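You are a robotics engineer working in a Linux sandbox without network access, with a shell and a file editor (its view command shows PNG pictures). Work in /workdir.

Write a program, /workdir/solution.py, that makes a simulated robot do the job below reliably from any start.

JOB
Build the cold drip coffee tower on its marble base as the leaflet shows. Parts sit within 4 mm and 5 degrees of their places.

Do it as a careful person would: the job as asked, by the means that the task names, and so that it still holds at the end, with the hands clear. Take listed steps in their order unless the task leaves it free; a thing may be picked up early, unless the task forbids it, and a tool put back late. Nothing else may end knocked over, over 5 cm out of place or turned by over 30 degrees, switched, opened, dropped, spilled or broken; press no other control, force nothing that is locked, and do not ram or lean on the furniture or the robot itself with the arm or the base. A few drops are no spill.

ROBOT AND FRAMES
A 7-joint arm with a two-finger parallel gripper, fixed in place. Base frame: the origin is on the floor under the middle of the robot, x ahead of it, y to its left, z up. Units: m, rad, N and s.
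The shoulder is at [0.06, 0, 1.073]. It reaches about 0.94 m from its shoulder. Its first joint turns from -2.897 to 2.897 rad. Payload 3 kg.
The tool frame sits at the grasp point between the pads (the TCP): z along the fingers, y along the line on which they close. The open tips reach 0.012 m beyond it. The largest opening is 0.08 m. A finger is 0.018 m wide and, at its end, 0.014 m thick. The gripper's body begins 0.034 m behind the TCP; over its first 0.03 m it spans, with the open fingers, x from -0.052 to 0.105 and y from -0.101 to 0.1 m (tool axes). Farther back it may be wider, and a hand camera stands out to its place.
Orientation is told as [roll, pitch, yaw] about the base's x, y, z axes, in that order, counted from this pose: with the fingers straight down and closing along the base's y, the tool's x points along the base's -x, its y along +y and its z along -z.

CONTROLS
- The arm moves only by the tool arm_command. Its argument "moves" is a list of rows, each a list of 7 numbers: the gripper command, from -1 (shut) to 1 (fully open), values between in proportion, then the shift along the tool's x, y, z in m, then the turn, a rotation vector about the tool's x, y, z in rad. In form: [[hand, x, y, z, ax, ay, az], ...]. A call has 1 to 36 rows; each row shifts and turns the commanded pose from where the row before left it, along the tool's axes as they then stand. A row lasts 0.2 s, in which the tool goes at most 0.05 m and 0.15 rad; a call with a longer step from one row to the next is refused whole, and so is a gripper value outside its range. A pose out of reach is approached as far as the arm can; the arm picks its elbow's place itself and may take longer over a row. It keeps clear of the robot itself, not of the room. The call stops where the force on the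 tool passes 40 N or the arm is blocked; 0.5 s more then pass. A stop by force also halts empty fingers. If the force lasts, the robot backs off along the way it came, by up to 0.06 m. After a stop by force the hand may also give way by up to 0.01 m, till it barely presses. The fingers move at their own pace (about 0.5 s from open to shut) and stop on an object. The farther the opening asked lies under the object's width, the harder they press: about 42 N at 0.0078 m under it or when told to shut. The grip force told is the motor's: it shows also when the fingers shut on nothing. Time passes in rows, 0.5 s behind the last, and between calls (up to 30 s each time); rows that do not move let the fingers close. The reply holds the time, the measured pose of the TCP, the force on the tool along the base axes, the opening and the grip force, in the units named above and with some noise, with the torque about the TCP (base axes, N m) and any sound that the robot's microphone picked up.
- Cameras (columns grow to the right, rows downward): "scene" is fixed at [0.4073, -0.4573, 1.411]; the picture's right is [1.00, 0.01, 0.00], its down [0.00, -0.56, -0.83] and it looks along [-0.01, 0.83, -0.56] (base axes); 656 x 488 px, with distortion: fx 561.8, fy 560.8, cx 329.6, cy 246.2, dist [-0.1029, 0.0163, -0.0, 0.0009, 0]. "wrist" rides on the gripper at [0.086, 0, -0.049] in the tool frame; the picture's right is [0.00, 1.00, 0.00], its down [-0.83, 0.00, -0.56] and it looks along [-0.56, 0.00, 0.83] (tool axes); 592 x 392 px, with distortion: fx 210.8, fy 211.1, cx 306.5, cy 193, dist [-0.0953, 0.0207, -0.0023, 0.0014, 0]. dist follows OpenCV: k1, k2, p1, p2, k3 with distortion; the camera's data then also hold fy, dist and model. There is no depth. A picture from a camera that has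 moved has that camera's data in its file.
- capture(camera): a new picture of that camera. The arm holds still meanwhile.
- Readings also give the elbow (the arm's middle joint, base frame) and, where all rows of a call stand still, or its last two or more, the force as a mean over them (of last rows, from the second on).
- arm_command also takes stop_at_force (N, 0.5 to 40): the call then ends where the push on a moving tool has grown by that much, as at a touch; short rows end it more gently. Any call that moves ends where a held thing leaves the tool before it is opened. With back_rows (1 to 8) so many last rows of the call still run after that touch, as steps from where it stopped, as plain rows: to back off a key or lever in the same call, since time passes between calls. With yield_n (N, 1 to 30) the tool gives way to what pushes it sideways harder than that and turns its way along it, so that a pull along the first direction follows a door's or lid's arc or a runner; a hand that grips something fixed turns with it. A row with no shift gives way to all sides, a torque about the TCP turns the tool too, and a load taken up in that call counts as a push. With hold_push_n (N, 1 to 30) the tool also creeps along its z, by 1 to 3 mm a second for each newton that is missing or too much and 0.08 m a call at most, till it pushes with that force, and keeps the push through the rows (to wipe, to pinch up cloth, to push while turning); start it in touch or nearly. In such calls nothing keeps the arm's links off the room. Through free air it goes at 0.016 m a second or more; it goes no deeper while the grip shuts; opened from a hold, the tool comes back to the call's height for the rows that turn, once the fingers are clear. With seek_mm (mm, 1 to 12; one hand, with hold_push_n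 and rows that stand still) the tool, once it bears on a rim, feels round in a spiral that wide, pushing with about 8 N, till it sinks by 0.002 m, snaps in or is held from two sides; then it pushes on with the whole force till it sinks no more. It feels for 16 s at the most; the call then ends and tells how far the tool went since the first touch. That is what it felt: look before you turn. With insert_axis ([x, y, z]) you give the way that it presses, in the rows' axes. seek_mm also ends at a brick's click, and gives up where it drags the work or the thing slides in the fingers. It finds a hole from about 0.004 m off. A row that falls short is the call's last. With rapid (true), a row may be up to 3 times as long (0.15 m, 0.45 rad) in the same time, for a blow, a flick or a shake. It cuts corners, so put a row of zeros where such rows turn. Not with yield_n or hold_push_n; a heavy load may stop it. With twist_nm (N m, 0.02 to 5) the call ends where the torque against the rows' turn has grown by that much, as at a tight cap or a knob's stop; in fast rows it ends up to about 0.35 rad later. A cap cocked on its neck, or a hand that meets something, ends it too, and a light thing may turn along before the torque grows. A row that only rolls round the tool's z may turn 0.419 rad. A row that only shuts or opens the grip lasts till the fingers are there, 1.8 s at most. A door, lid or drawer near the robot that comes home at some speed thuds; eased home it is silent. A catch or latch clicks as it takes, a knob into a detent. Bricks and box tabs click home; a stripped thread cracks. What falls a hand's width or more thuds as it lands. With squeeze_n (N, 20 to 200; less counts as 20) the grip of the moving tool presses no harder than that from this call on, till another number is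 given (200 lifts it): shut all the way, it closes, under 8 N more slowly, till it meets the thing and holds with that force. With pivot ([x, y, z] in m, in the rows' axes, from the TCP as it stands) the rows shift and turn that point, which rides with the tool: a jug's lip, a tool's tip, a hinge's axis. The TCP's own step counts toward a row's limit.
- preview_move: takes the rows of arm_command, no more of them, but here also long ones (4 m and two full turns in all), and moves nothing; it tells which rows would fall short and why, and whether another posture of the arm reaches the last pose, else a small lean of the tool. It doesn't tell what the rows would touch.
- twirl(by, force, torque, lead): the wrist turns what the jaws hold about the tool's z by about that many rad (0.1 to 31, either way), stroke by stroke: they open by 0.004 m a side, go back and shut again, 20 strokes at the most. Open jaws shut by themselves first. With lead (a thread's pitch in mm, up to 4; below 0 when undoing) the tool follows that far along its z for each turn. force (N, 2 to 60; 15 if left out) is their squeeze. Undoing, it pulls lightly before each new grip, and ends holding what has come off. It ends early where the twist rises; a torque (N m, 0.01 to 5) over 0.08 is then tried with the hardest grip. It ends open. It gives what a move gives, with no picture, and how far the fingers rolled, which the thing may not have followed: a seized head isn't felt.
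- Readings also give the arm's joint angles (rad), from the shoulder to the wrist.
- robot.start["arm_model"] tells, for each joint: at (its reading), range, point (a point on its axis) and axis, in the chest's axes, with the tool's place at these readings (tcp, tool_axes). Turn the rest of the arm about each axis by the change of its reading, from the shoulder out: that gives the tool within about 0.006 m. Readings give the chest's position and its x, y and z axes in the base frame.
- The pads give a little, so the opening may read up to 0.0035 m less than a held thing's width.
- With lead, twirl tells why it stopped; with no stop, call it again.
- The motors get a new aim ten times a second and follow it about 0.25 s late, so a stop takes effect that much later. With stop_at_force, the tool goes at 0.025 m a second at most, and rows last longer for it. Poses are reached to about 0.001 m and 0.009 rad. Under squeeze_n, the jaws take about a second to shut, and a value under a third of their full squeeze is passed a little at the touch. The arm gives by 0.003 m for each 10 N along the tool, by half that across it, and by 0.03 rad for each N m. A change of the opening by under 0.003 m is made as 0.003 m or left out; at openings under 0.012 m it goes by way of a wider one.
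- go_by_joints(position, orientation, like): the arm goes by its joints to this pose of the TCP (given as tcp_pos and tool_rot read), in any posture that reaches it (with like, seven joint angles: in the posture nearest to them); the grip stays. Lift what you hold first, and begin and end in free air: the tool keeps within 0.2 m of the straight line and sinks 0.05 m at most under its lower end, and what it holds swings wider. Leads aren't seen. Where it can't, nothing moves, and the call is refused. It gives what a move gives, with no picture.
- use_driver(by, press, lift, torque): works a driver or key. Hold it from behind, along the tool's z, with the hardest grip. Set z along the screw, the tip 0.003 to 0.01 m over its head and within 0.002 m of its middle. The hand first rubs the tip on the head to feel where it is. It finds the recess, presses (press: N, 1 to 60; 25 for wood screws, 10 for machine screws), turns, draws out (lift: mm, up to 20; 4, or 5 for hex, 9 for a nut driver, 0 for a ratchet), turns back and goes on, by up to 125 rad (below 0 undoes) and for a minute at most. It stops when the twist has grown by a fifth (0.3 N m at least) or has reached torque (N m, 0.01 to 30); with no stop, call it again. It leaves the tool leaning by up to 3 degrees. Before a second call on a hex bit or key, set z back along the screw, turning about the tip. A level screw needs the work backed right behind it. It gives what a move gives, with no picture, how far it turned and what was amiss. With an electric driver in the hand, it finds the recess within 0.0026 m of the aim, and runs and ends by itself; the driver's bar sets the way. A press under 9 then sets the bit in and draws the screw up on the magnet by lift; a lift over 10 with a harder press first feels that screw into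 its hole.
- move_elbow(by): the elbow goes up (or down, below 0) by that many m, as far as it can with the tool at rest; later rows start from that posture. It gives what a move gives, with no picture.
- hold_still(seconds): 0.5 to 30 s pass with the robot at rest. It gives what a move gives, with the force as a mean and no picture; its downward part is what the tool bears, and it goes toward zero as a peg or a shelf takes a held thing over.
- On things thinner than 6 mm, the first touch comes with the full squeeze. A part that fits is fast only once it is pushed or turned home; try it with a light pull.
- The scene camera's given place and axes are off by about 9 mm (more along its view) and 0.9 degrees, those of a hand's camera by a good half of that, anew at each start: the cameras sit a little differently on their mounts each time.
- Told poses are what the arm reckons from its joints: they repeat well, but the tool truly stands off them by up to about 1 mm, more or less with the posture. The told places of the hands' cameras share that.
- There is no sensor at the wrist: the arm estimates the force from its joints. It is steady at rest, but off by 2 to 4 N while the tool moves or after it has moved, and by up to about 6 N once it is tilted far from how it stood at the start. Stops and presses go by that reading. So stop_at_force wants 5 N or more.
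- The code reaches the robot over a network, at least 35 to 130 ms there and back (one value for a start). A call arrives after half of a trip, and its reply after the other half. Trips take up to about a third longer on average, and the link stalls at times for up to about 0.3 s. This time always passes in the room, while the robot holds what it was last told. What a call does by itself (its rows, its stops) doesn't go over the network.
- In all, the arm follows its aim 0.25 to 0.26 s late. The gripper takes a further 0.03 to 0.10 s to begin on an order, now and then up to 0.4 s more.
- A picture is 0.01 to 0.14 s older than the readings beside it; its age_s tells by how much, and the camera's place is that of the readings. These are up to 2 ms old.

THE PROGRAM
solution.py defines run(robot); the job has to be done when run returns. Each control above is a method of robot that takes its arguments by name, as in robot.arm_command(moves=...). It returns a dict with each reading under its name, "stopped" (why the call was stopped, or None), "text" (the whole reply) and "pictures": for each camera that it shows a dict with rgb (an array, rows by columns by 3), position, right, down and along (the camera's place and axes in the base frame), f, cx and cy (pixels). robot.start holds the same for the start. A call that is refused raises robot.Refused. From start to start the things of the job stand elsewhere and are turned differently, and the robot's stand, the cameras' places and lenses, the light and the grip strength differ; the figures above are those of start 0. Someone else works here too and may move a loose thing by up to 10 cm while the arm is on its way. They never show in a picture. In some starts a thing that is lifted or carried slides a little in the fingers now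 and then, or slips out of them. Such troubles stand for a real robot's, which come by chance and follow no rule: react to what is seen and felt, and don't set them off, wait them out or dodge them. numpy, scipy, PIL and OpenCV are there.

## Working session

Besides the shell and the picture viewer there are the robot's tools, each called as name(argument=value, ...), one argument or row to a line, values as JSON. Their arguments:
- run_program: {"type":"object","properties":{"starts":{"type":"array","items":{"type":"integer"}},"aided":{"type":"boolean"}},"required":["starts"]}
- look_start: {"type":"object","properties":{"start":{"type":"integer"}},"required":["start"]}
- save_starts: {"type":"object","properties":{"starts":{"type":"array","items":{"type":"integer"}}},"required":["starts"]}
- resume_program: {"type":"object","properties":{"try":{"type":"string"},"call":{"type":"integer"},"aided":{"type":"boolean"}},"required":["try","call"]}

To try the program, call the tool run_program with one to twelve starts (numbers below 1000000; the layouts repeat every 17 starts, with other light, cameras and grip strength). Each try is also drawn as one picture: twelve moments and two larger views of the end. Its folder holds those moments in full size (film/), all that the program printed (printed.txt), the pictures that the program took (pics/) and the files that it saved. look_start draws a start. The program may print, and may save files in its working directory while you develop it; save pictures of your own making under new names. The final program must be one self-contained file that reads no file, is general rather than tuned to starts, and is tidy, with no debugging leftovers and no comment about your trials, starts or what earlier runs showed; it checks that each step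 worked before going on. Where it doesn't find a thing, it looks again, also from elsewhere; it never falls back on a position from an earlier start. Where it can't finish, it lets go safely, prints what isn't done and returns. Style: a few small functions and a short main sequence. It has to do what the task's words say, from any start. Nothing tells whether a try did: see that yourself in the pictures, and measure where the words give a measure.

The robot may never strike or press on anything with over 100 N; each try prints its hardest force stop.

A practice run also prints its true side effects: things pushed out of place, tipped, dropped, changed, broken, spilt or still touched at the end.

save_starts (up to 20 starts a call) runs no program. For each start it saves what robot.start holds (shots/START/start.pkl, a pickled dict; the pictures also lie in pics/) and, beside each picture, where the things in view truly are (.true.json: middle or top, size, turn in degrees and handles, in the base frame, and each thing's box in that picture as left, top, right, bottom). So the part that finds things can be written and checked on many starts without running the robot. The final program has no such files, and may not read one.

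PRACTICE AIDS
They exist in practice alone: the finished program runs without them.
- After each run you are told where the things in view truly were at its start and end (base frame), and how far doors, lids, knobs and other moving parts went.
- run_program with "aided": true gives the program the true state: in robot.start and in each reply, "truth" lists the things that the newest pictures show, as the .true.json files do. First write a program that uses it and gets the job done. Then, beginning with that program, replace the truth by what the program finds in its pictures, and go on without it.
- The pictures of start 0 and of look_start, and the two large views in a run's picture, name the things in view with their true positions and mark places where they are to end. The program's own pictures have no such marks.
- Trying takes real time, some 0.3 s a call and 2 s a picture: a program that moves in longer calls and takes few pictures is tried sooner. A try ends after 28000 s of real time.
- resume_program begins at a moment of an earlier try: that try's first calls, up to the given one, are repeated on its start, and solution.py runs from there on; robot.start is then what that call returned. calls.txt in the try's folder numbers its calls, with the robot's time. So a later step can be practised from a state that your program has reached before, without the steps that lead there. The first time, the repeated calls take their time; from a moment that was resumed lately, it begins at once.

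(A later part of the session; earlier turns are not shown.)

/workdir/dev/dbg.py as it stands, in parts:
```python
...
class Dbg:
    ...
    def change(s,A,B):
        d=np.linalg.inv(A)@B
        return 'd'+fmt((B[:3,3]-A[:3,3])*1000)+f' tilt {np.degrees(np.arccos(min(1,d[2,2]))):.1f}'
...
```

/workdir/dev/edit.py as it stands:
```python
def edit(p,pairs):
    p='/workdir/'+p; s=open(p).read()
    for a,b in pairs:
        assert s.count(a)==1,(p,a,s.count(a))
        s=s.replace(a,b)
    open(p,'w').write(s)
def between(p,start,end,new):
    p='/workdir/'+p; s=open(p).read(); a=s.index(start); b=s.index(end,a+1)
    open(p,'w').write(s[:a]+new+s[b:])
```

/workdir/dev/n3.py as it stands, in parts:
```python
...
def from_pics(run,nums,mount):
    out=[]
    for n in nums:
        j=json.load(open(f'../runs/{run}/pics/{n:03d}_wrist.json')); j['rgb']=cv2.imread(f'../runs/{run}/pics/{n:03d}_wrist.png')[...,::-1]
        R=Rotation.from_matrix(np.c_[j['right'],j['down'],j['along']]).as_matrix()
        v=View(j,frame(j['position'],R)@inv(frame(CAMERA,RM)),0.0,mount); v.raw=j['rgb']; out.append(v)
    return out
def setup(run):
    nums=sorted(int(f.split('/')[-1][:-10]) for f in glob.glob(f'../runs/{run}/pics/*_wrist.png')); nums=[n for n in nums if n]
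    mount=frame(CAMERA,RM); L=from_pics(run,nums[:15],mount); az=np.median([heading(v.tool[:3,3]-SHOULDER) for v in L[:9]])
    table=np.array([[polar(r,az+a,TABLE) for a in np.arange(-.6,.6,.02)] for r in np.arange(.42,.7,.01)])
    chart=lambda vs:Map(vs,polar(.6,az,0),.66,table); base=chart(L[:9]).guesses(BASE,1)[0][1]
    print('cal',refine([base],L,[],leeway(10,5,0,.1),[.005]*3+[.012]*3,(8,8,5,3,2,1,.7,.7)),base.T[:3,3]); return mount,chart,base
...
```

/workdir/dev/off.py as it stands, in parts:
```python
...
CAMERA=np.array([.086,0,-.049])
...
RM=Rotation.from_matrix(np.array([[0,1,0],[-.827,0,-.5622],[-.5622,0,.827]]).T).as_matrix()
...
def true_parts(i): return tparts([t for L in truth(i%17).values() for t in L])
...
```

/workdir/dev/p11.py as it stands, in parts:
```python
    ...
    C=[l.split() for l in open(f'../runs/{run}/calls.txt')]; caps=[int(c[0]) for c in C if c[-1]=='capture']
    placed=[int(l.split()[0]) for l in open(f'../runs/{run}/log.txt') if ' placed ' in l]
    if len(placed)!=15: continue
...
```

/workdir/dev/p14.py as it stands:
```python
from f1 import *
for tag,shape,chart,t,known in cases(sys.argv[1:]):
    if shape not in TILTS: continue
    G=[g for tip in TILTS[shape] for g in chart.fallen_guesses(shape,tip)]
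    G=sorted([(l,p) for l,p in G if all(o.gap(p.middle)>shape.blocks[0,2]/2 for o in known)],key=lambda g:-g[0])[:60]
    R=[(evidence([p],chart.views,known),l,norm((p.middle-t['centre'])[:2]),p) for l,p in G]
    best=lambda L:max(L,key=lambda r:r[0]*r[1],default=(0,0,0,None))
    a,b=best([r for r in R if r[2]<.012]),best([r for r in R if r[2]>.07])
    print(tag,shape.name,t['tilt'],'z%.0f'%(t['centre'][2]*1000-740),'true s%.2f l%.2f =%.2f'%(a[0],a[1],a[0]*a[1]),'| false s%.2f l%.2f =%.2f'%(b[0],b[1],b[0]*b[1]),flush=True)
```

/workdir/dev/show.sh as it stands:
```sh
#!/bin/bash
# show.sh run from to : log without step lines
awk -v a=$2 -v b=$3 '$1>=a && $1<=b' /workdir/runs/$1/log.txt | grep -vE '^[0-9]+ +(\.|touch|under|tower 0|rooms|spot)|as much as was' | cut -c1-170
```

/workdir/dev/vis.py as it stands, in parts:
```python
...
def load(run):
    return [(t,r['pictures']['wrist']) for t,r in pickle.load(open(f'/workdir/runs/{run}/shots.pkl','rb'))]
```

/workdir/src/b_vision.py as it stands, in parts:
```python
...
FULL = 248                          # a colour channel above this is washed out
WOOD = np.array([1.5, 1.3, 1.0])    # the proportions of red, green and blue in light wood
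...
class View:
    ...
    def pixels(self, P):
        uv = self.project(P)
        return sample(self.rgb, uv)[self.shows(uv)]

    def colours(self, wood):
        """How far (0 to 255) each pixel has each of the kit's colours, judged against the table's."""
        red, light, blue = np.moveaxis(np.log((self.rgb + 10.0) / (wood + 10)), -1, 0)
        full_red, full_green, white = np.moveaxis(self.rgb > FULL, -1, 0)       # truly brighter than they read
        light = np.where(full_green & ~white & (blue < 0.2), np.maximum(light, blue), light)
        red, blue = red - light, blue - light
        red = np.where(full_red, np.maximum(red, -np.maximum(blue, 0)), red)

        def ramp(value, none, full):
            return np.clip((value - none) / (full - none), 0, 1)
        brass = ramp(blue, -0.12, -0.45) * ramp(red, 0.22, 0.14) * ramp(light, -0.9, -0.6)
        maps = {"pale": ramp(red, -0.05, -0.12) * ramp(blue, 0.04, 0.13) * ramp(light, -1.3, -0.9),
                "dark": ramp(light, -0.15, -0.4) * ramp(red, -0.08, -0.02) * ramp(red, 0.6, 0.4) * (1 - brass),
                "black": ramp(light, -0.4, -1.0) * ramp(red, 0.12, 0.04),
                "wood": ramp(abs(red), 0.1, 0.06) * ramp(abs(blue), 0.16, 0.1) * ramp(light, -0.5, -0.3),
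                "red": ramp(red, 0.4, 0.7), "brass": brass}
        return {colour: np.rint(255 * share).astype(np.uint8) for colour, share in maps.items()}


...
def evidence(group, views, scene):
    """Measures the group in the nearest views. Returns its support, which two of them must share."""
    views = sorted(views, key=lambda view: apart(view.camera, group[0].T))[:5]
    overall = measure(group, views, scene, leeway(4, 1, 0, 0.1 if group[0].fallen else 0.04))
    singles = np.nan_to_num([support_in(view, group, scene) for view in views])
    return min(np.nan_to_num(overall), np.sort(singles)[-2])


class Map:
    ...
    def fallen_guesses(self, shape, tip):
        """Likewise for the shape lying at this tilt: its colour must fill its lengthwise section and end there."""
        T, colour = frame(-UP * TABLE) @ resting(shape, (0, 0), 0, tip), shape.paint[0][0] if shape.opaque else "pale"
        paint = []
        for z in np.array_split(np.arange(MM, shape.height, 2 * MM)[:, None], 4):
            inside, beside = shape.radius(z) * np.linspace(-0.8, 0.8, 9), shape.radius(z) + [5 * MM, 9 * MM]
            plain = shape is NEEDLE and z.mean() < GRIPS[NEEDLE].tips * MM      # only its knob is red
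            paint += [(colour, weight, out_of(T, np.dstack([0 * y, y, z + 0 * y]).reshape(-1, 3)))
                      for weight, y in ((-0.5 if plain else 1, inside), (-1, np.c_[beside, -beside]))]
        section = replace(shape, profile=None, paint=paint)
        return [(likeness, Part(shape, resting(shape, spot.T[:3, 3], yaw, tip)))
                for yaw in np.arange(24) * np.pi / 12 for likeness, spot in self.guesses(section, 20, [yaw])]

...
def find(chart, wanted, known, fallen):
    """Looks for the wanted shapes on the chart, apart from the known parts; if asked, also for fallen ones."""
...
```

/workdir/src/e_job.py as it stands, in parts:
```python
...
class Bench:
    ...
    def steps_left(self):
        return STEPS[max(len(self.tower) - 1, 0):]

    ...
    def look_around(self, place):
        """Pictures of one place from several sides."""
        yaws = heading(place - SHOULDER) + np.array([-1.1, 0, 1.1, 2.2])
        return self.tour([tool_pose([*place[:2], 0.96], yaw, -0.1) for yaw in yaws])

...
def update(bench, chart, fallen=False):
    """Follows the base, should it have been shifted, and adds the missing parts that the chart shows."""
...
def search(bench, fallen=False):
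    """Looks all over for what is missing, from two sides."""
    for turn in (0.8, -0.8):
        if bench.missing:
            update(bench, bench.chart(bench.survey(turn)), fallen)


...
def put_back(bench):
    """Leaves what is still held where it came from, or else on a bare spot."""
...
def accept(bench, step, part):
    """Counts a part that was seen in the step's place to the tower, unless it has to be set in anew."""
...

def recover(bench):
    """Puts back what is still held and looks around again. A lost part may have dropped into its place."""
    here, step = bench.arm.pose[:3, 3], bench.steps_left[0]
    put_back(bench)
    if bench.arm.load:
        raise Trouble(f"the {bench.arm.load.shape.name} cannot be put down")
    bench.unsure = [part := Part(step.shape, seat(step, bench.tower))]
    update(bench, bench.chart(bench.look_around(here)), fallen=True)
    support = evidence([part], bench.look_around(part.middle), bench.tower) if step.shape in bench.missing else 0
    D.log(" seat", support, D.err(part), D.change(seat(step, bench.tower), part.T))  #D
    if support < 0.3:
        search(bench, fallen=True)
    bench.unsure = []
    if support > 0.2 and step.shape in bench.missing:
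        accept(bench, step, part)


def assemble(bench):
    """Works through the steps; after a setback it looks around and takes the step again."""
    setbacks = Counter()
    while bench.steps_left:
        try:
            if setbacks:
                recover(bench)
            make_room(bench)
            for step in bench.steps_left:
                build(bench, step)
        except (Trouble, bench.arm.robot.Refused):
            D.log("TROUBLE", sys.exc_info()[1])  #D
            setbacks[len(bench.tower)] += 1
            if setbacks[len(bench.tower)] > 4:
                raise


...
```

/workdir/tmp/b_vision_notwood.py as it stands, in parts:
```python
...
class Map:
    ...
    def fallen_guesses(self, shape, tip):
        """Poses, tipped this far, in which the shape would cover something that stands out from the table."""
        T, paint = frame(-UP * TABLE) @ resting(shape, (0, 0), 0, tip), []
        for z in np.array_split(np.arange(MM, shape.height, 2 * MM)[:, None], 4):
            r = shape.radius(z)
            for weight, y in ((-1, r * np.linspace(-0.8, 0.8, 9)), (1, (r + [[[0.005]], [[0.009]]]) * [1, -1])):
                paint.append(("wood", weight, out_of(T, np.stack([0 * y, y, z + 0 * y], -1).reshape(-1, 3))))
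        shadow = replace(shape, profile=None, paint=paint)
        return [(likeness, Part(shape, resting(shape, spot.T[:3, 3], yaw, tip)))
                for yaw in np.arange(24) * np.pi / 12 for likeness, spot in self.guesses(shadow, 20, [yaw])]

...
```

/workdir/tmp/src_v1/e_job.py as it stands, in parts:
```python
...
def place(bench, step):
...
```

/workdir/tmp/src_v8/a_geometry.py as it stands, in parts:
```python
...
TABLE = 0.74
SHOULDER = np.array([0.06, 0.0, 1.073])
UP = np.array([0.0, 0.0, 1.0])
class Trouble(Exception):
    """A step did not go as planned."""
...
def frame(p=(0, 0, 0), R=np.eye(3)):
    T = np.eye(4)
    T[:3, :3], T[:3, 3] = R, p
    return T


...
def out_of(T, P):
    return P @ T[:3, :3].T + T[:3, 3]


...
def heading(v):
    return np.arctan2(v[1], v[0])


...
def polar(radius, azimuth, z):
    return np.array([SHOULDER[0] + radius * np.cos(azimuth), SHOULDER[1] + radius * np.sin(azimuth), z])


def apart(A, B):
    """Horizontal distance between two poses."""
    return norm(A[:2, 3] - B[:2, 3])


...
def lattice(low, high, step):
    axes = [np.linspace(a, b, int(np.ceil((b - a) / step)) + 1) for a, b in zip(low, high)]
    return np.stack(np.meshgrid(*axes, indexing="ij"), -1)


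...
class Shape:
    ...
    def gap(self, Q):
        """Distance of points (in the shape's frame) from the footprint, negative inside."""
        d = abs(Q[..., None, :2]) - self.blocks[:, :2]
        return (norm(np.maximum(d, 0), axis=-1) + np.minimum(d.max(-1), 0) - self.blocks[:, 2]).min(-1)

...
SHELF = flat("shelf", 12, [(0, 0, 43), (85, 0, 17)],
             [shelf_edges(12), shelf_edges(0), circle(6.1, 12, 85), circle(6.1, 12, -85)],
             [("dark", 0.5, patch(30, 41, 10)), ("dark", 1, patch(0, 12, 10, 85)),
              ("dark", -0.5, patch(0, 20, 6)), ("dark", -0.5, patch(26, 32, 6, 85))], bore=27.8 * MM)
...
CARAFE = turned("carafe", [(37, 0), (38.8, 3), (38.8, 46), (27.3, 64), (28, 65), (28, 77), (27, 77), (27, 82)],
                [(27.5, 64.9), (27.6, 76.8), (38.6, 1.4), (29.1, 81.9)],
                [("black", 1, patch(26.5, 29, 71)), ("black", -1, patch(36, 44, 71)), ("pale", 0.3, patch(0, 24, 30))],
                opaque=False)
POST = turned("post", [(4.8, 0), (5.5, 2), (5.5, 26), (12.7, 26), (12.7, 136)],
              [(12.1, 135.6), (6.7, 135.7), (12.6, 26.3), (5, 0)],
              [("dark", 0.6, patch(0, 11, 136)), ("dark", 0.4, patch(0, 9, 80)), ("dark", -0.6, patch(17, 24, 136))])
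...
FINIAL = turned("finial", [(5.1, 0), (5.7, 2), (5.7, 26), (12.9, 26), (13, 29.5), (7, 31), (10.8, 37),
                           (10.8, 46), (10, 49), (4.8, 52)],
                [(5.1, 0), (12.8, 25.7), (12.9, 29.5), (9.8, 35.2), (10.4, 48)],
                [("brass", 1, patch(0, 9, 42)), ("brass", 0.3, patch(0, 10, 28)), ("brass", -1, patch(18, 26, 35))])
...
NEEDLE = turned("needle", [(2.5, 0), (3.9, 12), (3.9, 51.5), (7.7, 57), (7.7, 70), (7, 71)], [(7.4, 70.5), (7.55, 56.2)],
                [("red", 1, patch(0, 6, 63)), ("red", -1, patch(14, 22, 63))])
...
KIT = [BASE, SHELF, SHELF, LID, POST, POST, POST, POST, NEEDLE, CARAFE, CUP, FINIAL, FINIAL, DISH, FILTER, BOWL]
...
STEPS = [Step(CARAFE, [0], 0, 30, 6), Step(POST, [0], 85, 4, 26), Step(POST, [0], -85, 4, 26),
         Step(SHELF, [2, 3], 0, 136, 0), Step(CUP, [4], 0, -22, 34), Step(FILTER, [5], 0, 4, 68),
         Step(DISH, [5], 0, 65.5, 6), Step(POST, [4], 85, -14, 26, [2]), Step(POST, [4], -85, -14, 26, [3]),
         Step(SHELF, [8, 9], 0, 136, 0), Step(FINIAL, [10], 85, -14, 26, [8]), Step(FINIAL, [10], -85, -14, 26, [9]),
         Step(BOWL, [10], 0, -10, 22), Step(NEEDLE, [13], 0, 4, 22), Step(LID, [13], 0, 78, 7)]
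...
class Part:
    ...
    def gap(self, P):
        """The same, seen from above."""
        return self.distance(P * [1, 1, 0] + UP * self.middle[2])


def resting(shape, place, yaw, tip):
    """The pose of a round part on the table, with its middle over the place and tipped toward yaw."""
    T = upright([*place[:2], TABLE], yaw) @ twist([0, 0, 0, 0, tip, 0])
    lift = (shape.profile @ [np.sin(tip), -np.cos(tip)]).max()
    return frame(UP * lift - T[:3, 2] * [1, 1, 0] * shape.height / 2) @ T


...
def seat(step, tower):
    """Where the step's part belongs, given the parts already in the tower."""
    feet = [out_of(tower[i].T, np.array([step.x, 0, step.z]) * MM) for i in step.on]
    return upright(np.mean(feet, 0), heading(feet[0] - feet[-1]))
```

```bash
cd /workdir/dev && cat > p16.py <<'EOF'
# colour of post sides (relative to the table) over many lights, and of false fallen posts
from n3 import *
def stats(vs,P,wood,scene=None):
    px=np.vstack([v.pixels(P[None]) for v in vs]).astype(float)
    L=np.log((px+10)/(wood+10)); return np.percentile(L[:,0]-L[:,1],[15,50,85]),np.percentile(L[:,2]-L[:,1],[15,50,85]),np.percentile(L[:,1],[15,50,85])
runs=sorted(d.split('/')[-1] for d in glob.glob('../runs/04[4567]_*'))
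for run in runs:
    n=int(run.split('start')[1]); TP=true_parts(n)
    nums=sorted(int(f.split('/')[-1][:-10]) for f in glob.glob(f'../runs/{run}/pics/*_wrist.png')); nums=[k for k in nums if k][:9]
    L=from_pics(run,nums,frame(CAMERA,RM)); az=np.median([heading(v.tool[:3,3]-SHOULDER) for v in L])
    table=np.array([[polar(r,az+a,TABLE) for a in np.arange(-.6,.6,.02)] for r in np.arange(.42,.7,.01)])
    wood=np.median(np.vstack([v.pixels(table) for v in L]),0); wood=np.where(wood>FULL,np.maximum(wood,wood[2]*WOOD),wood)
    P=np.vstack([p.T[:3,3]+UP*np.arange(.05,.12,.005)[:,None] for p in TP if p.shape is POST])
    print(run,wood,*[np.round(x,2) for x in stats(L,P,wood)],flush=True)
EOF
OMP_NUM_THREADS=1 timeout 500 python3 p16.py
```

```text
044_start1056 [240. 204. 163.] [0.15 0.26 0.3 ] [-0.61 -0.41 -0.05] [-1.41 -1.16 -0.73]
044_start1068 [158. 139. 111.] [0.24 0.28 0.31] [-0.64 -0.53 -0.31] [-1.32 -1.09 -0.88]
044_start1072 [250. 204. 151.] [0.24 0.27 0.31] [-0.8  -0.63 -0.45] [-1.29 -1.12 -0.87]
044_start1102 [214. 185. 135.] [0.21 0.25 0.29] [-0.86 -0.63 -0.33] [-1.36 -1.13 -0.81]
044_start189 [342.  296.4 228. ] [0.07 0.21 0.26] [-0.59 -0.42 -0.01] [-1.25 -0.94 -0.66]
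045_start195 [196. 155. 113.] [0.25 0.28 0.3 ] [-0.7  -0.6  -0.52] [-1.26 -1.12 -1.  ]
045_start196 [191. 163. 122.] [0.23 0.28 0.31] [-0.78 -0.56 -0.36] [-1.32 -1.08 -0.85]
045_start197 [208. 180. 139.] [0.14 0.24 0.28] [-0.66 -0.42 -0.06] [-1.38 -1.07 -0.77]
045_start198 [208. 179. 141.] [0.19 0.28 0.31] [-0.7  -0.52 -0.15] [-1.37 -1.15 -0.9 ]
045_start199 [206. 187. 154.] [0.26 0.3  0.34] [-0.74 -0.61 -0.43] [-1.43 -1.21 -0.88]
045_start200 [216. 175. 126.] [0.24 0.26 0.28] [-0.79 -0.67 -0.55] [-1.29 -1.09 -0.97]
045_start201 [198. 169. 125.] [0.23 0.26 0.28] [-0.82 -0.64 -0.46] [-1.33 -1.13 -0.9 ]
045_start202 [225. 184. 133.] [0.22 0.26 0.28] [-0.82 -0.63 -0.44] [-1.3  -1.12 -0.92]
045_start203 [238. 197. 146.] [0.14 0.25 0.28] [-0.68 -0.52 -0.1 ] [-1.18 -0.95 -0.73]
045_start204 [184. 160. 127.] [0.27 0.29 0.32] [-0.6  -0.48 -0.37] [-1.18 -0.98 -0.86]
045_start205 [194. 172. 138.] [0.25 0.29 0.32] [-0.68 -0.58 -0.44] [-1.23 -1.05 -0.9 ]
045_start206 [203. 174. 131.] [0.16 0.25 0.29] [-0.81 -0.57 -0.12] [-1.43 -1.14 -0.83]
046_start207 [192. 165. 123.] [0.24 0.29 0.32] [-0.88 -0.66 -0.25] [-1.36 -1.18 -0.87]
046_start208 [215. 174. 128.] [0.18 0.25 0.28] [-0.75 -0.6  -0.34] [-1.24 -1.06 -0.84]
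046_start209 [191. 162. 121.] [0.24 0.28 0.3 ] [-0.92 -0.78 -0.62] [-1.34 -1.1  -0.96]
046_start210 [195. 177. 145.] [0.26 0.29 0.32] [-0.67 -0.52 -0.31] [-1.3  -1.15 -0.84]
046_start211 [203. 164. 123.] [0.21 0.28 0.31] [-0.75 -0.61 -0.38] [-1.29 -1.08 -0.91]
046_start212 [188. 160. 117.] [0.22 0.24 0.26] [-0.59 -0.48 -0.39] [-1.17 -1.01 -0.89]
046_start213 [187. 152. 110.] [0.22 0.26 0.28] [-0.71 -0.56 -0.37] [-1.26 -1.08 -0.82]
046_start214 [205. 168. 122.] [0.2  0.27 0.31] [-0.82 -0.63 -0.15] [-1.35 -1.16 -0.91]
046_start215 [230. 193. 138.] [0.21 0.25 0.28] [-0.95 -0.7  -0.33] [-1.32 -1.12 -0.82]
046_start216 [225. 186. 138.] [0.19 0.25 0.27] [-0.64 -0.46 -0.25] [-1.25 -0.97 -0.76]
046_start217 [198. 167. 126.] [0.25 0.28 0.33] [-0.86 -0.63 -0.4 ] [-1.44 -1.22 -1.  ]
046_start218 [193. 171. 134.] [0.26 0.3  0.32] [-0.82 -0.65 -0.38] [-1.39 -1.16 -0.94]
047_start1001 [225. 184. 137.] [0.19 0.26 0.28] [-0.67 -0.5  -0.34] [-1.26 -1.05 -0.82]
047_start1006 [212. 173. 124.] [0.21 0.26 0.29] [-0.84 -0.66 -0.38] [-1.26 -1.05 -0.88]
047_start1011 [204. 177. 129.] [0.24 0.27 0.3 ] [-0.59 -0.47 -0.36] [-1.3  -1.09 -0.94]
```

```bash
cd /workdir/dev && cat > p17.py <<'EOF'
# colour inside true and false lying posts
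from n3 import *
CASES=(('031_start146',221,1),('031_start147',216,1),('031_start148',190,1),('047_start1001',170,0),('047_start1006',171,0),('047_start1006',207,0),('047_start1011',169,0),('047_start1011',578,0))
def case(run,end):
    mount,chart,base=setup(run)
    nums=sorted(int(f.split('/')[-1][:-10]) for f in glob.glob(f'../runs/{run}/pics/*_wrist.png')); nums=[x for x in nums if x]
    C=[l.split() for l in open(f'../runs/{run}/calls.txt')]; caps=[int(c[0]) for c in C if c[-1]=='capture']
    use=[nums[i] for i,c in enumerate(caps) if c<=end][-4:]; vs=from_pics(run,use,mount); c=chart(vs)
    known=[base]+[p for p in find(chart(from_pics(run,nums[:9],mount)),KIT[1:],[base],False) if p.shape is not CARAFE]
    return vs,c,known
if __name__=='__main__':
  for run,end,true in CASES:
    vs,c,known=case(run,end)
    az=heading(c.cells.mean((0,1))-SHOULDER); table=np.array([[polar(r,az+a,TABLE) for a in np.arange(-.6,.6,.02)] for r in np.arange(.42,.7,.01)])
    wood=np.median(np.vstack([v.pixels(table) for v in vs]),0)
    L=sorted((g for g in c.fallen_guesses(POST,1.57) if all(o.gap(g[1].middle)>POST.blocks[0,2]/2 for o in known)),key=lambda g:-g[0])[:60]
    R=sorted(((evidence([p],vs,known),l,p) for l,p in L),key=lambda r:-r[0]*r[1])
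    for k,(s,l,p) in enumerate(R[:1]+[r for r in R if apart(frame(r[2].middle),frame(R[0][2].middle))>.07][:1]):
        P=out_of(p.T,lattice((0,-.007,.035),(0,.007,.13),.003).reshape(-1,3)); px=np.vstack([v.pixels(P[None]) for v in vs]).astype(float); X=np.log((px+10)/(wood+10))
        print(run,end,'TRUE ' if true and not k else 'false','s%.2f l%.2f'%(s,l),*[np.round(np.percentile(x,[15,50,85]),2) for x in (X[:,0]-X[:,1],X[:,2]-X[:,1],X[:,1])],flush=True)
EOF
OMP_NUM_THREADS=1 timeout 560 python3 p17.py | grep -v ^cal
```

```text
031_start146 221 TRUE  s0.53 l0.45 [0.11 0.22 0.27] [-0.34 -0.15  0.07] [-1.03 -0.73 -0.38]
031_start146 221 false s0.33 l0.37 [-0.01  0.14  0.18] [-0.31 -0.1   0.09] [-1.86 -1.37 -0.34]
031_start147 216 TRUE  s0.35 l0.51 [0.1  0.2  0.26] [-0.21 -0.09  0.13] [-1.04 -0.76 -0.52]
031_start147 216 false s0.34 l0.31 [-0.04  0.13  0.17] [-0.12 -0.08  0.18] [-0.47 -0.28 -0.19]
031_start148 190 TRUE  s0.48 l0.44 [0.11 0.17 0.25] [-0.32 -0.05  0.04] [-0.86 -0.65 -0.43]
031_start148 190 false s0.44 l0.23 [-0.03 -0.01  0.01] [0.13 0.16 0.19] [-0.44 -0.36 -0.24]
047_start1001 170 false s0.30 l0.41 [0.04 0.1  0.11] [-0.17 -0.13 -0.05] [-0.54 -0.45 -0.04]
047_start1001 170 false s0.26 l0.33 [-0.16 -0.15 -0.13] [0.2  0.25 0.26] [-0.12  0.1   0.23]
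047_start1006 171 false s0.33 l0.31 [-0.11  0.11  0.16] [-0.2  -0.08  0.18] [-1.96 -1.46 -0.32]
047_start1006 171 false s0.25 l0.36 [-0.16  0.05  0.07] [-0.19 -0.12  0.18] [-0.54 -0.37 -0.19]
047_start1006 207 false s0.30 l0.41 [-0.09 -0.08 -0.05] [0.13 0.17 0.19] [-0.35 -0.19 -0.1 ]
047_start1006 207 false s0.30 l0.33 [-0.09 -0.06 -0.04] [0.12 0.15 0.18] [-0.37 -0.22 -0.11]
047_start1011 169 false s0.32 l0.38 [0.05 0.09 0.11] [-0.13 -0.1  -0.05] [-0.43 -0.25  0.13]
047_start1011 169 false s0.40 l0.29 [-0.15  0.09  0.14] [-0.08  0.1   0.44] [-2.11 -1.53 -0.31]
047_start1011 578 false s0.43 l0.45 [0.02 0.05 0.06] [-0.09 -0.07 -0.03] [-0.37 -0.32 -0.05]
047_start1011 578 false s0.40 l0.23 [0.25 0.26 0.27] [-0.41 -0.36 -0.33] [-0.93 -0.74 -0.69]
```

```bash
cd /workdir && cat > /tmp/e1.py <<'EOF'
import sys; sys.path.insert(0,'/workdir/dev')
from edit import *
edit('src/b_vision.py',[
("""                "black": ramp(light, -0.4, -1.0)""","""                "walnut": ramp(light, -0.25, -0.45) * ramp(light, -1.7, -1.4) * ramp(red, 0.07, 0.16) * (1 - brass),
                "black": ramp(light, -0.4, -1.0)"""),
("""        T, colour = frame(-UP * TABLE) @ resting(shape, (0, 0), 0, tip), shape.paint[0][0] if shape.opaque else "pale"
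        paint = []
""","""        T, paint = frame(-UP * TABLE) @ resting(shape, (0, 0), 0, tip), []
        colour = {POST: "walnut", FINIAL: "brass", NEEDLE: "red"}.get(shape, "pale")
"""),
])
EOF
python3 /tmp/e1.py; cd dev; (OMP_NUM_THREADS=1 timeout 560 python3 p14.py post > ../tmp/a1.txt 2>&1 &); OMP_NUM_THREADS=1 timeout 560 python3 p17.py | grep -v ^cal; cat ../tmp/a1.txt
```

```text
031_start146 221 TRUE  s0.52 l0.55 [0.11 0.22 0.27] [-0.34 -0.15  0.07] [-1.03 -0.72 -0.38]
031_start146 221 false s0.32 l0.38 [-0.01  0.13  0.21] [-0.27 -0.1   0.17] [-0.82 -0.38 -0.16]
031_start147 216 TRUE  s0.35 l0.47 [0.1  0.2  0.26] [-0.21 -0.09  0.13] [-1.04 -0.75 -0.53]
031_start147 216 false s0.34 l0.24 [-0.04  0.13  0.17] [-0.12 -0.08  0.18] [-0.47 -0.28 -0.19]
031_start148 190 TRUE  s0.48 l0.44 [0.11 0.17 0.25] [-0.32 -0.05  0.04] [-0.86 -0.65 -0.43]
031_start148 190 false s0.10 l0.33 [0.16 0.18 0.2 ] [-0.19 -0.15 -0.1 ] [-0.52 -0.45 -0.4 ]
047_start1001 170 false s0.32 l0.19 [-0.11  0.03  0.19] [-0.22  0.02  0.26] [-1.93 -1.   -0.6 ]
047_start1001 170 false s0.15 l0.26 [0.17 0.2  0.33] [-0.71 -0.12 -0.02] [-1.51 -1.04 -0.81]
047_start1006 171 false s0.26 l0.21 [0.07 0.1  0.2 ] [-0.71 -0.45 -0.28] [-1.18 -0.72 -0.52]
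047_start1006 171 false s0.30 l0.14 [-0.11  0.11  0.17] [-0.26 -0.14  0.18] [-1.96 -1.49 -0.63]
047_start1006 207 false s0.18 l0.40 [0.17 0.21 0.24] [-0.44 -0.37 -0.3 ] [-0.89 -0.83 -0.76]
047_start1006 207 false s0.31 l0.21 [0.15 0.18 0.21] [-0.22 -0.16 -0.13] [-0.49 -0.37 -0.31]
047_start1011 169 false s0.41 l0.19 [-0.15  0.11  0.14] [-0.08 -0.01  0.44] [-2.11 -0.73 -0.3 ]
047_start1011 169 false s0.32 l0.20 [0.12 0.16 0.18] [-0.12 -0.09 -0.05] [-0.45 -0.38 -0.29]
047_start1011 578 false s0.21 l0.40 [0.23 0.26 0.28] [-0.51 -0.43 -0.35] [-0.85 -0.75 -0.66]
047_start1011 578 false s0.30 l0.22 [0.14 0.21 0.25] [-0.26 -0.18 -0.03] [-0.96 -0.84 -0.57]
133:370 post 99 z26 true s0.24 l0.41 =0.10 | false s0.32 l0.26 =0.08
```

```bash
cd /workdir && cat > /tmp/e1.py <<'EOF'
import sys; sys.path.insert(0,'/workdir/dev')
from edit import *
between('src/e_job.py','def recover(bench):','def assemble(bench','''def recover(bench):
    """Puts back what is still held and looks around again. A lost part may have dropped into its place."""
    here, step = bench.arm.pose, bench.steps_left[0]
    put_back(bench)
    if bench.arm.load:
        raise Trouble(f"the {bench.arm.load.shape.name} cannot be put down")
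    bench.unsure = [part := Part(step.shape, seat(step, bench.tower))]
    views, support = bench.look_around(here[:3, 3]), 0
    if step.shape in bench.missing and apart(here, part.T) < 0.1:
        support = evidence([part], views, bench.tower)
        D.log(" seat", support, D.err(part), D.change(seat(step, bench.tower), part.T))  #D
    if support < 0.3:
        update(bench, bench.chart(views), fallen=True)
        search(bench, fallen=True)
    bench.unsure = []
    if support > 0.2 and step.shape in bench.missing:
        accept(bench, step, part)


''')
EOF
python3 /tmp/e1.py && python3 dev/build.py
```

```text
1452 lines
```

run_program(
  starts=[1001,1006,1011],
  aided=true,
)

```text
start 1001: the program ran to its end; ended at 1188 s after 766 calls; force stops 0; side effects: none; picture: runs/048_start1001/film.png
truly, at the start (base frame, m): marble tower base middle [0.276, 0.561, 0.758], turned 35.0 degrees; walnut post middle [0.557, 0.436, 0.81], turned -42.0 degrees; walnut post middle [0.594, 0.403, 0.81], turned -42.0 degrees; walnut post middle [0.631, 0.369, 0.81], turned -42.0 degrees; walnut post middle [0.668, 0.335, 0.81], turned -42.0 degrees; walnut ring shelf middle [0.516, 0.276, 0.746], turned -42.0 degrees; brass finial middle [0.472, 0.545, 0.766], turned 22.0 degrees; walnut ring shelf middle [0.345, 0.28, 0.746], turned 140.0 degrees; brass finial middle [0.454, 0.463, 0.766], turned -125.0 degrees; small glass carafe middle [0.207, 0.717, 0.781], turned -46.0 degrees; glass grounds cup middle [0.134, 0.632, 0.776], turned 140.0 degrees; steel filter disc middle [0.078, 0.554, 0.768], turned 172.0 degrees; white drip dish middle [0.014, 0.616, 0.749], turned -137.0 degrees; glass water bowl middle [0.149, 0.812, 0.782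], turned -44.0 degrees; red valve needle middle [0.613, 0.312, 0.775], turned -42.0 degrees; walnut tower lid middle [-0.012, 0.759, 0.756], turned 126.0 degrees
truly, at the end (base frame, m): marble tower base middle [0.276, 0.561, 0.758], turned 35.0 degrees; walnut post middle [0.346, 0.609, 0.812], turned 48.0 degrees; walnut post middle [0.206, 0.513, 0.812], turned 1.0 degrees; walnut post middle [0.346, 0.61, 0.934], turned 20.0 degrees; walnut post middle [0.206, 0.513, 0.934], turned 8.0 degrees; walnut ring shelf middle [0.276, 0.561, 1.008], turned 35.0 degrees; brass finial middle [0.206, 0.513, 1.014], turned 59.0 degrees; walnut ring shelf middle [0.276, 0.561, 0.886], turned -145.0 degrees; brass finial middle [0.346, 0.61, 1.014], turned -113.0 degrees; small glass carafe middle [0.276, 0.56, 0.811], turned -60.0 degrees; glass grounds cup middle [0.277, 0.561, 0.894], turned 126.0 degrees; steel filter disc middle [0.277, 0.56, 0.89], turned 142.0 degrees; white drip dish middle [0.277, 0.562, 0.932], turned -165.0 degrees; glass water bowl middle [0.276, 0.561, 1.034], turned -91.0 degrees; walnut tower lid middle [0.276, 0.56, 1.086], turned 96.0 degrees

start 1006: the program ran to its end; ended at 1058 s after 711 calls; force stops 0; side effects: none; picture: runs/048_start1006/film.png
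truly, at the start (base frame, m): marble tower base middle [0.345, 0.451, 0.758], turned -64.0 degrees; walnut post middle [0.539, 0.39, 0.81], turned -45.0 degrees; walnut post middle [0.574, 0.355, 0.81], turned -45.0 degrees; walnut post middle [0.609, 0.32, 0.81], turned -45.0 degrees; walnut post middle [0.645, 0.284, 0.81], turned -45.0 degrees; walnut ring shelf middle [0.529, 0.197, 0.746], turned -41.0 degrees; brass finial middle [0.683, 0.222, 0.766], turned 112.0 degrees; walnut ring shelf middle [0.379, 0.183, 0.746], turned -41.0 degrees; brass finial middle [0.27, 0.272, 0.766], turned -61.0 degrees; small glass carafe middle [0.238, 0.63, 0.781], turned -180.0 degrees; glass grounds cup middle [0.181, 0.388, 0.776], turned 179.0 degrees; steel filter disc middle [-0.002, 0.537, 0.768], turned 91.0 degrees; white drip dish middle [0.113, 0.511, 0.749], turned 66.0 degrees; glass water bowl middle [0.122, 0.762, 0.782], turned -57.0 degrees; red valve needle middle [0.589, 0.264, 0.775], turned -45.0 degrees; walnut tower lid middle [0.064, 0.643, 0.756], turned -45.0 degrees
truly, at the end (base frame, m): marble tower base middle [0.345, 0.451, 0.758], turned -64.0 degrees; walnut post middle [0.383, 0.375, 0.934], turned -25.0 degrees; walnut post middle [0.307, 0.527, 0.934], turned -104.0 degrees; walnut post middle [0.382, 0.375, 0.812], turned -47.0 degrees; walnut post middle [0.307, 0.527, 0.812], turned 17.0 degrees; walnut ring shelf middle [0.344, 0.451, 1.008], turned -64.0 degrees; walnut ring shelf middle [0.345, 0.451, 0.886], turned -64.0 degrees; brass finial middle [0.383, 0.375, 1.014], turned -57.0 degrees; small glass carafe middle [0.345, 0.451, 0.811], turned 164.0 degrees; glass grounds cup middle [0.344, 0.451, 0.894], turned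 164.0 degrees; steel filter disc middle [0.344, 0.451, 0.89], turned 60.0 degrees; white drip dish middle [0.344, 0.45, 0.932], turned 38.0 degrees; glass water bowl middle [0.345, 0.45, 1.034], turned -85.0 degrees; red valve needle middle [0.345, 0.451, 1.031], turned -15.0 degrees; walnut tower lid middle [0.346, 0.45, 1.086], turned -73.0 degrees

start 1011: the program ran to its end; ended at 1584 s after 1392 calls; force stops 0; side effects: none; picture: runs/048_start1011/film.png
truly, at the start (base frame, m): marble tower base middle [0.369, 0.577, 0.758], turned 45.0 degrees; walnut post middle [0.609, 0.461, 0.81], turned -45.0 degrees; walnut post middle [0.645, 0.426, 0.81], turned -45.0 degrees; walnut post middle [0.68, 0.39, 0.81], turned -45.0 degrees; walnut post middle [0.716, 0.355, 0.81], turned -45.0 degrees; walnut ring shelf middle [0.603, 0.19, 0.746], turned 156.0 degrees; brass finial middle [0.494, 0.456, 0.766], turned -57.0 degrees; walnut ring shelf middle [0.411, 0.337, 0.746], turned 105.0 degrees; brass finial middle [0.789, 0.284, 0.766], turned 151.0 degrees; small glass carafe middle [0.316, 0.708, 0.781], turned -44.0 degrees; glass grounds cup middle [0.227, 0.642, 0.776], turned -43.0 degrees; steel filter disc middle [0.245, 0.447, 0.768], turned 103.0 degrees; white drip dish middle [0.142, 0.566, 0.749], turned 137.0 degrees; glass water bowl middle [0.14, 0.725, 0.782], turned -49.0 degrees; red valve needle middle [0.66, 0.335, 0.775], turned -45.0 degrees; walnut tower lid middle [0.068, 0.635, 0.756], turned -47.0 degrees
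truly, at the end (base frame, m): marble tower base middle [0.37, 0.577, 0.758], turned 45.0 degrees; walnut post middle [0.43, 0.637, 0.812], turned 53.0 degrees; walnut post middle [0.309, 0.517, 0.812], turned 60.0 degrees; walnut post middle [0.68, 0.39, 0.81], turned -45.0 degrees; walnut post middle [0.716, 0.355, 0.81], turned -45.0 degrees; walnut ring shelf middle [0.248, 0.581, 0.764], turned -141.0 degrees; brass finial middle [0.494, 0.456, 0.766], turned -57.0 degrees; walnut ring shelf middle [0.411, 0.337, 0.746], turned 105.0 degrees; brass finial middle [0.789, 0.284, 0.766], turned 151.0 degrees; small glass carafe middle [0.37, 0.577, 0.811], turned -45.0 degrees; glass grounds cup middle [0.539, 0.321, 0.772], turned 5.0 degrees; steel filter disc middle [0.245, 0.447, 0.768], turned 103.0 degrees; white drip dish middle [0.142, 0.566, 0.749], turned 137.0 degrees; glass water bowl middle [0.14, 0.725, 0.782], turned -49.0 degrees; red valve needle middle [0.66, 0.335, 0.775], turned -45.0 degrees; walnut tower lid middle [0.068, 0.635, 0.756], turned -47.0 degrees
Not done, because the cup does not go in: cup, filter, dish, post, post, shelf, finial, finial, bowl, needle, lid
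```

```bash
cd /workdir; for r in 048_start1001 048_start1006; do echo == $r; grep -E 'DROP|seat|TROUBLE|found|placed' runs/$r/log.txt | grep -vE 'slipped|DROP' | cut -c1-110 | tail -n +2; done; echo == 1011; dev/show.sh 048_start1011 200 520 | grep -vE 'placing|width' | head -60
```

```text
== 048_start1001
108  seat 0.529 <0.2 1.1 1.6> d[-0.40 -0.64 0.58] tilt 0.0
154  seat 0.61 <0.3 1.1 1.5> d[-0.30 0.51 0.29] tilt 0.0
199  seat 0.638 <0.2 0.6 1.7> d[0.29 0.26 1.03] tilt 0.0
244  seat 0.617 <0.7 0.4 1.3 y-0.0> d[0.17 -0.51 -0.02] tilt 0.0
290  seat 0.49 <0.7 0.2 1.6> d[-0.13 -0.32 0.17] tilt 0.0
334  seat 0.348 <-0.1 0.5 2.4> d[0.33 -0.70 0.59] tilt 0.0
374  seat 0.639 <0.1 -0.0 1.7> d[0.36 -0.19 -0.04] tilt 0.0
417  seat 0.529 <0.6 -0.1 1.9> d[-0.28 -0.17 0.82] tilt 0.0
464  seat 0.561 <0.3 0.3 1.9> d[-0.83 0.30 0.87] tilt 0.0
506  seat 0.543 <0.1 0.9 1.5 y-0.4> d[-4.38 2.09 -0.42] tilt 0.0
506 TROUBLE the shelf sits askew
524 found () missing ()
556  placed 0.404 <0.6 0.4 2.0 y0.4> d[-0.22 -0.50 0.00] tilt 0.0
596  seat 0.462 <0.2 0.1 2.0> d[-0.41 0.86 0.51] tilt 0.0
638  seat 0.458 <0.4 0.5 1.5> d[0.14 0.68 0.38] tilt 0.0
680  seat 0.399 <0.5 -0.1 2.0> d[-0.20 -0.33 -0.08] tilt 0.0
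721  seat 0.443 <-0.0 0.8 2.5> d[0.42 -0.58 0.48] tilt 0.0
761  seat 0.506 <0.3 1.0 1.3> d[-0.10 -0.23 -0.08] tilt 0.0
== 048_start1006
105  seat 0.557 <-0.3 0.7 0.8> d[0.14 0.05 0.34] tilt 0.0
148  seat 0.712 <-0.5 0.4 1.2> d[-0.66 0.17 0.92] tilt 0.0
196  seat 0.594 <-0.6 0.3 1.0> d[0.23 0.17 0.82] tilt 0.0
240  seat 0.63 <-0.3 0.2 0.7 y-0.3> d[-0.81 -0.31 -0.61] tilt 0.0
281  seat 0.501 <-0.5 0.2 1.0> d[-0.07 -0.94 0.35] tilt 0.0
320  seat 0.472 <0.1 0.3 1.5> d[-0.51 0.93 0.03] tilt 0.0
362  seat 0.725 <-0.5 -0.1 1.1> d[0.00 -0.59 -0.28] tilt 0.0
409  seat 0.577 <-0.6 0.4 1.3> d[0.68 0.38 1.51] tilt 0.0
453  seat 0.527 <0.2 0.4 1.3> d[-0.00 -0.24 1.50] tilt 0.0
495  seat 0.617 <-0.9 0.2 0.6 y0.3> d[-0.58 -0.56 -0.80] tilt 0.0
537  seat 0.482 <-0.2 0.3 0.9> d[-0.06 -0.38 0.23] tilt 0.0
578  seat 0.466 <-0.4 -0.0 0.8> d[0.36 -0.24 0.18] tilt 0.0
620  seat 0.473 <0.1 0.7 0.7> d[0.81 -0.74 0.39] tilt 0.0
665  seat 0.456 <-0.1 0.7 1.8> d[-0.12 0.16 0.07] tilt 0.0
706  seat 0.498 <-0.7 0.5 1.0> d[0.44 0.07 -0.35] tilt 0.0
== 1011
204  seat 0.665 <0.1 -0.1 0.5> d[0.10 -0.37 0.70] tilt 0.0
204 STEP 4 shelf 35.5 [0.00 -0.00]
209  seen 0.782 <-0.4 -0.4 -0.2 y-0.3>
211  seen 0.719 <-0.4 -0.4 0.1 y-0.3>
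223  held 0.634 <-0.4 0.2 -0.1 y-0.3> d[0.53 -0.07 0.00] tilt 0.2  
225  held 0.637 <-0.7 0.2 0.1 y-0.0> d[-0.07 -0.02 0.02] tilt 0.0  
225 DROP at seat shelf 9
228 TROUBLE the shelf has slipped out of the fingers
245  seat 0.619 <-0.3 -0.6 -0.1 y0.1> d[0.94 0.07 -0.12] tilt 0.0
245 STEP 5 cup 18.3 [0.34 -0.00]
250  seen 0.394 <0.5 0.3 0.2>
252  seen 0.404 <0.1 0.2 0.1>
266  held 0.431 <0.0 0.2 0.4> d[0.20 -0.06 0.04] tilt 0.2  
268  held 0.4 <0.2 0.7 0.5> d[-0.09 -0.01 0.04] tilt 0.1  
268 DROP at seat cup 9
271 TROUBLE the cup has slipped out of the fingers
287  seat 0.0807 <138.3 -212.6 121.6 T80> d[7.44 -5.98 -0.31] tilt 0.0
287 found ((cup FALLEN <-0.9 -0.9 1.0 T80>)) missing ()
287  bed -1000 12
287 STEP 0 cup MOVE 12 [1.72 0.20]
291  seen 0.281 <-1.8 -0.0 0.2 T80>
293  seen 0.303 <-2.0 0.0 0.2 T80>
307  held 0.262 <-0.2 1.0 -0.4 T80> d[0.45 0.25 -0.48] tilt 0.2  
309  held 0.283 <-0.6 0.4 0.1 T79> d[0.21 -0.04 -0.09] tilt 0.0  
317  down -0.857 <-0.5 -0.2 -15.8 T79> [-2.10 1.10 0.30]
320  bed 12 -1000
320 STEP 5 cup 12 [-2.11 -0.90]
325  seen 0.129 <13.2 1.8 1.5 T80>
325 TROUBLE the cup is not where it was
341 found ((cup FALLEN <-0.6 0.5 0.4 T80>)) missing ()
341  bed 12.8 -1000
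341 STEP 5 cup 12.8 [0.81 -0.57]
346  seen 0.326 <-0.8 0.4 0.6 T80>
348  seen 0.36 <-0.6 0.5 0.5 T80>
367  held 0.215 <-0.3 -0.6 0.3> d[0.55 -0.59 0.17] tilt 0.2  
369  held 0.254 <-0.0 -0.2 0.1> d[0.26 0.10 -0.14] tilt 0.2  
388  down -4.78 <0.6 1.6 -48.0> [-2.60 -0.30 0.50]
391  held 0.317 <0.1 -0.8 -4.9> d[3.51 0.05 3.18] tilt 0.1 SLID 
413  down -7 <0.6 -0.5 -50.5> [-2.20 1.40 -4.00]
416  held 0.294 <0.2 -1.0 -4.4> d[-0.04 0.13 0.00] tilt 0.0  
440  down -6.33 <0.5 -0.8 -53.5> [-1.70 1.50 -3.60]
443  held 0.301 <-0.6 -0.3 -4.7> d[0.03 -0.05 -0.01] tilt 0.0  
464  down -6.6 <-2.4 -0.1 -53.8> [-1.50 0.20 -3.50]
466 miss 2.77 0.00395 [0.65 1.07 0.97 0.52 0.80] [0.65 1.07 0.97 0.52 0.79]
468  held 0.334 <-0.9 -0.6 -4.6 T1> d[0.03 0.20 -0.01] tilt 0.0  
489  down -5.57 <-1.1 -1.2 -52.3 T1> [-1.50 1.00 -1.90]
492  held 0.336 <-0.3 -1.0 -5.2 T1> d[0.01 -0.20 0.00] tilt 0.0  
514  down -6.5 <1.0 -1.0 -54.3 T1> [-1.30 1.50 -3.10]
517  held 0.328 <-0.3 -1.0 -5.0 T1> d[0.02 -0.04 -0.03] tilt 0.0  
```

View /workdir/runs/048_start1011/film.png

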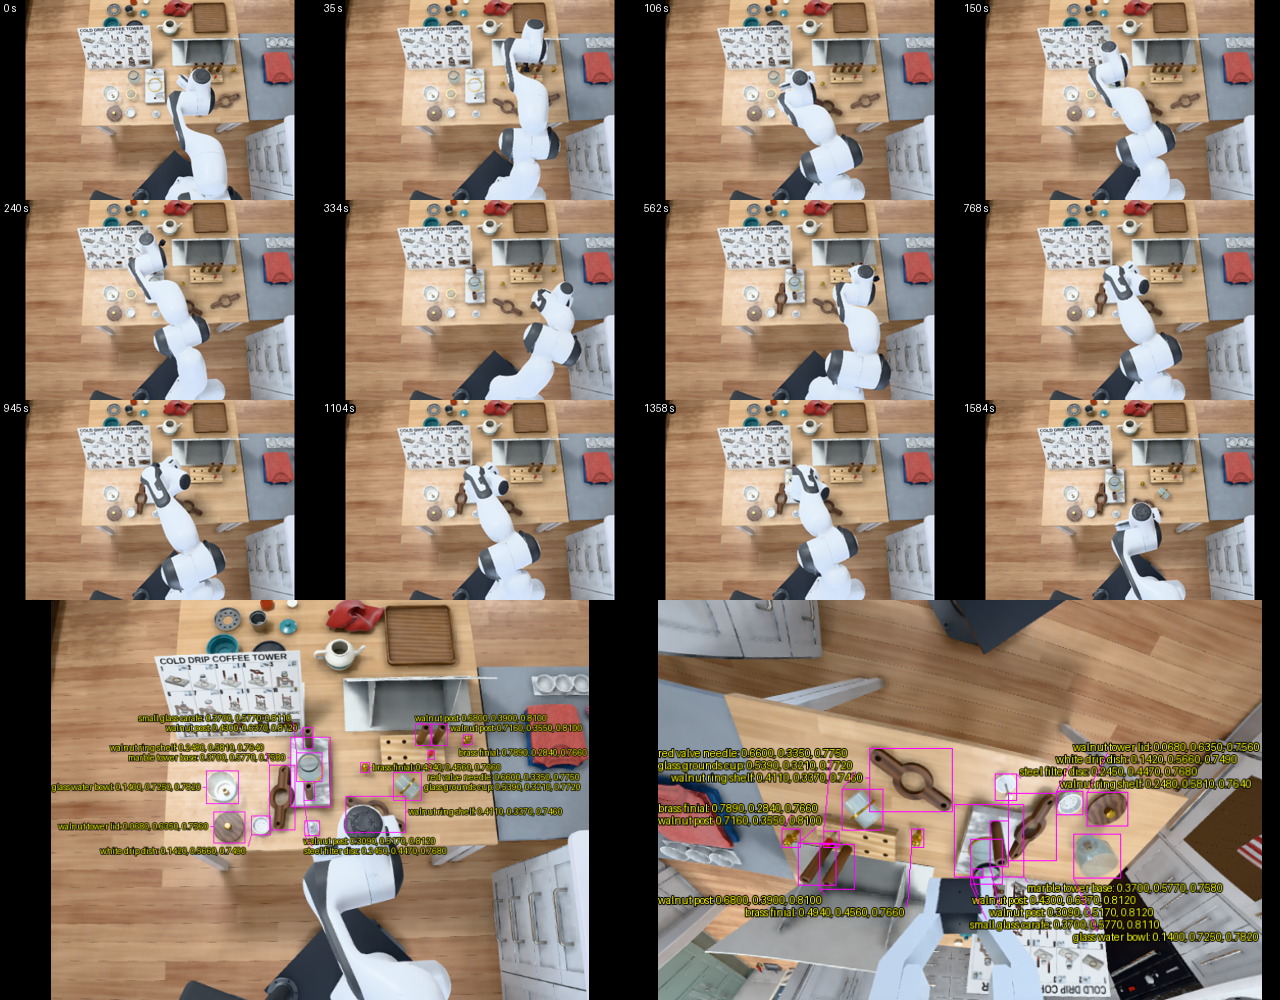

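```bash
cd /workdir/dev && cat > p18.py <<'EOF'
# evidence of the tower's last part in the views after a drop at the next seat
from n3 import *
for run in sys.argv[1:]:
    mount,chart,base=setup(run); out=[]
    nums=sorted(int(f.split('/')[-1][:-10]) for f in glob.glob(f'../runs/{run}/pics/*_wrist.png')); nums=[x for x in nums if x]
    C=[l.split() for l in open(f'../runs/{run}/calls.txt')]; caps=[int(c[0]) for c in C if c[-1]=='capture']
    ends=[int(l.split()[0]) for l in open(f'../runs/{run}/log.txt') if l.split()[1]=='seat']; tower=[base]
    for k,end in enumerate(ends):
        vs=from_pics(run,[nums[i] for i,c in enumerate(caps) if c<=end][-4:],mount)
        out.append('%s %.2f'%(tower[-1].shape.name,evidence([replace(tower[-1])],vs,tower[:-1])))
        p=Part(STEPS[k].shape,seat(STEPS[k],tower)); evidence([p],vs,tower); tower.append(p)
    print(run,' | '.join(out))
EOF
OMP_NUM_THREADS=1 timeout 560 python3 p18.py 048_start1001 048_start1006 048_start1011 | grep -v ^cal
```

```text
048_start1001 base 0.60 | carafe 0.39 | post 0.56 | post 0.22 | shelf 0.55 | cup 0.51 | filter 0.10 | dish 0.62 | post 0.53 | post 0.21 | shelf 0.58 | finial 0.42 | finial 0.49 | bowl 0.40 | needle 0.07
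048_start1006 base 0.65 | carafe 0.52 | post 0.73 | post 0.25 | shelf 0.52 | cup 0.52 | filter 0.10 | dish 0.76 | post 0.59 | post 0.32 | shelf 0.57 | finial 0.44 | finial 0.58 | bowl 0.45 | needle 0.10
048_start1011 base 0.61 | carafe 0.43 | post 0.50 | post 0.27 | shelf 0.09
```

```bash
cd /workdir && cat > /tmp/e1.py <<'EOF'
import sys; sys.path.insert(0,'/workdir/dev')
from edit import *
edit('src/e_job.py',[
('''    """Puts back what is still held and looks around again. A lost part may have dropped into its place."""
    here, step = bench.arm.pose, bench.steps_left[0]
''','''    """Puts back what is still held and looks around again. A part that was lost over
    the tower may have dropped into its place, or else have knocked a loose shelf off."""
    here, step, top = bench.arm.pose, bench.steps_left[0], bench.tower[-1]
'''),
('''    if support < 0.3:
        update(bench, bench.chart(views), fallen=True)
''','''        if support < 0.2 and top.shape is SHELF and evidence([replace(top)], views, bench.tower[:-1]) < 0.2:
            bench.tower.pop()
    if support < 0.3:
        update(bench, bench.chart(views), fallen=True)
'''),
])
EOF
python3 /tmp/e1.py && python3 -c "
import json; json.dump({f'seat{i}':45 for i in (1,2,4,5,6,7,8,11,13,15)},open('dev/drops.json','w'))" && python3 dev/build.py && sed -n '/^def recover/,/^def assemble/p' src/e_job.py
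```

```text
1455 lines
def recover(bench):
    """Puts back what is still held and looks around again. A part that was lost over
    the tower may have dropped into its place, or else have knocked a loose shelf off."""
    here, step, top = bench.arm.pose, bench.steps_left[0], bench.tower[-1]
    put_back(bench)
    if bench.arm.load:
        raise Trouble(f"the {bench.arm.load.shape.name} cannot be put down")
    bench.unsure = [part := Part(step.shape, seat(step, bench.tower))]
    views, support = bench.look_around(here[:3, 3]), 0
    if step.shape in bench.missing and apart(here, part.T) < 0.1:
        support = evidence([part], views, bench.tower)
        D.log(" seat", support, D.err(part), D.change(seat(step, bench.tower), part.T))  #D
        if support < 0.2 and top.shape is SHELF and evidence([replace(top)], views, bench.tower[:-1]) < 0.2:
            bench.tower.pop()
    if support < 0.3:
        update(bench, bench.chart(views), fallen=True)
        search(bench, fallen=True)
    bench.unsure = []
    if support > 0.2 and step.shape in bench.missing:
        accept(bench, step, part)


def assemble(bench):
```

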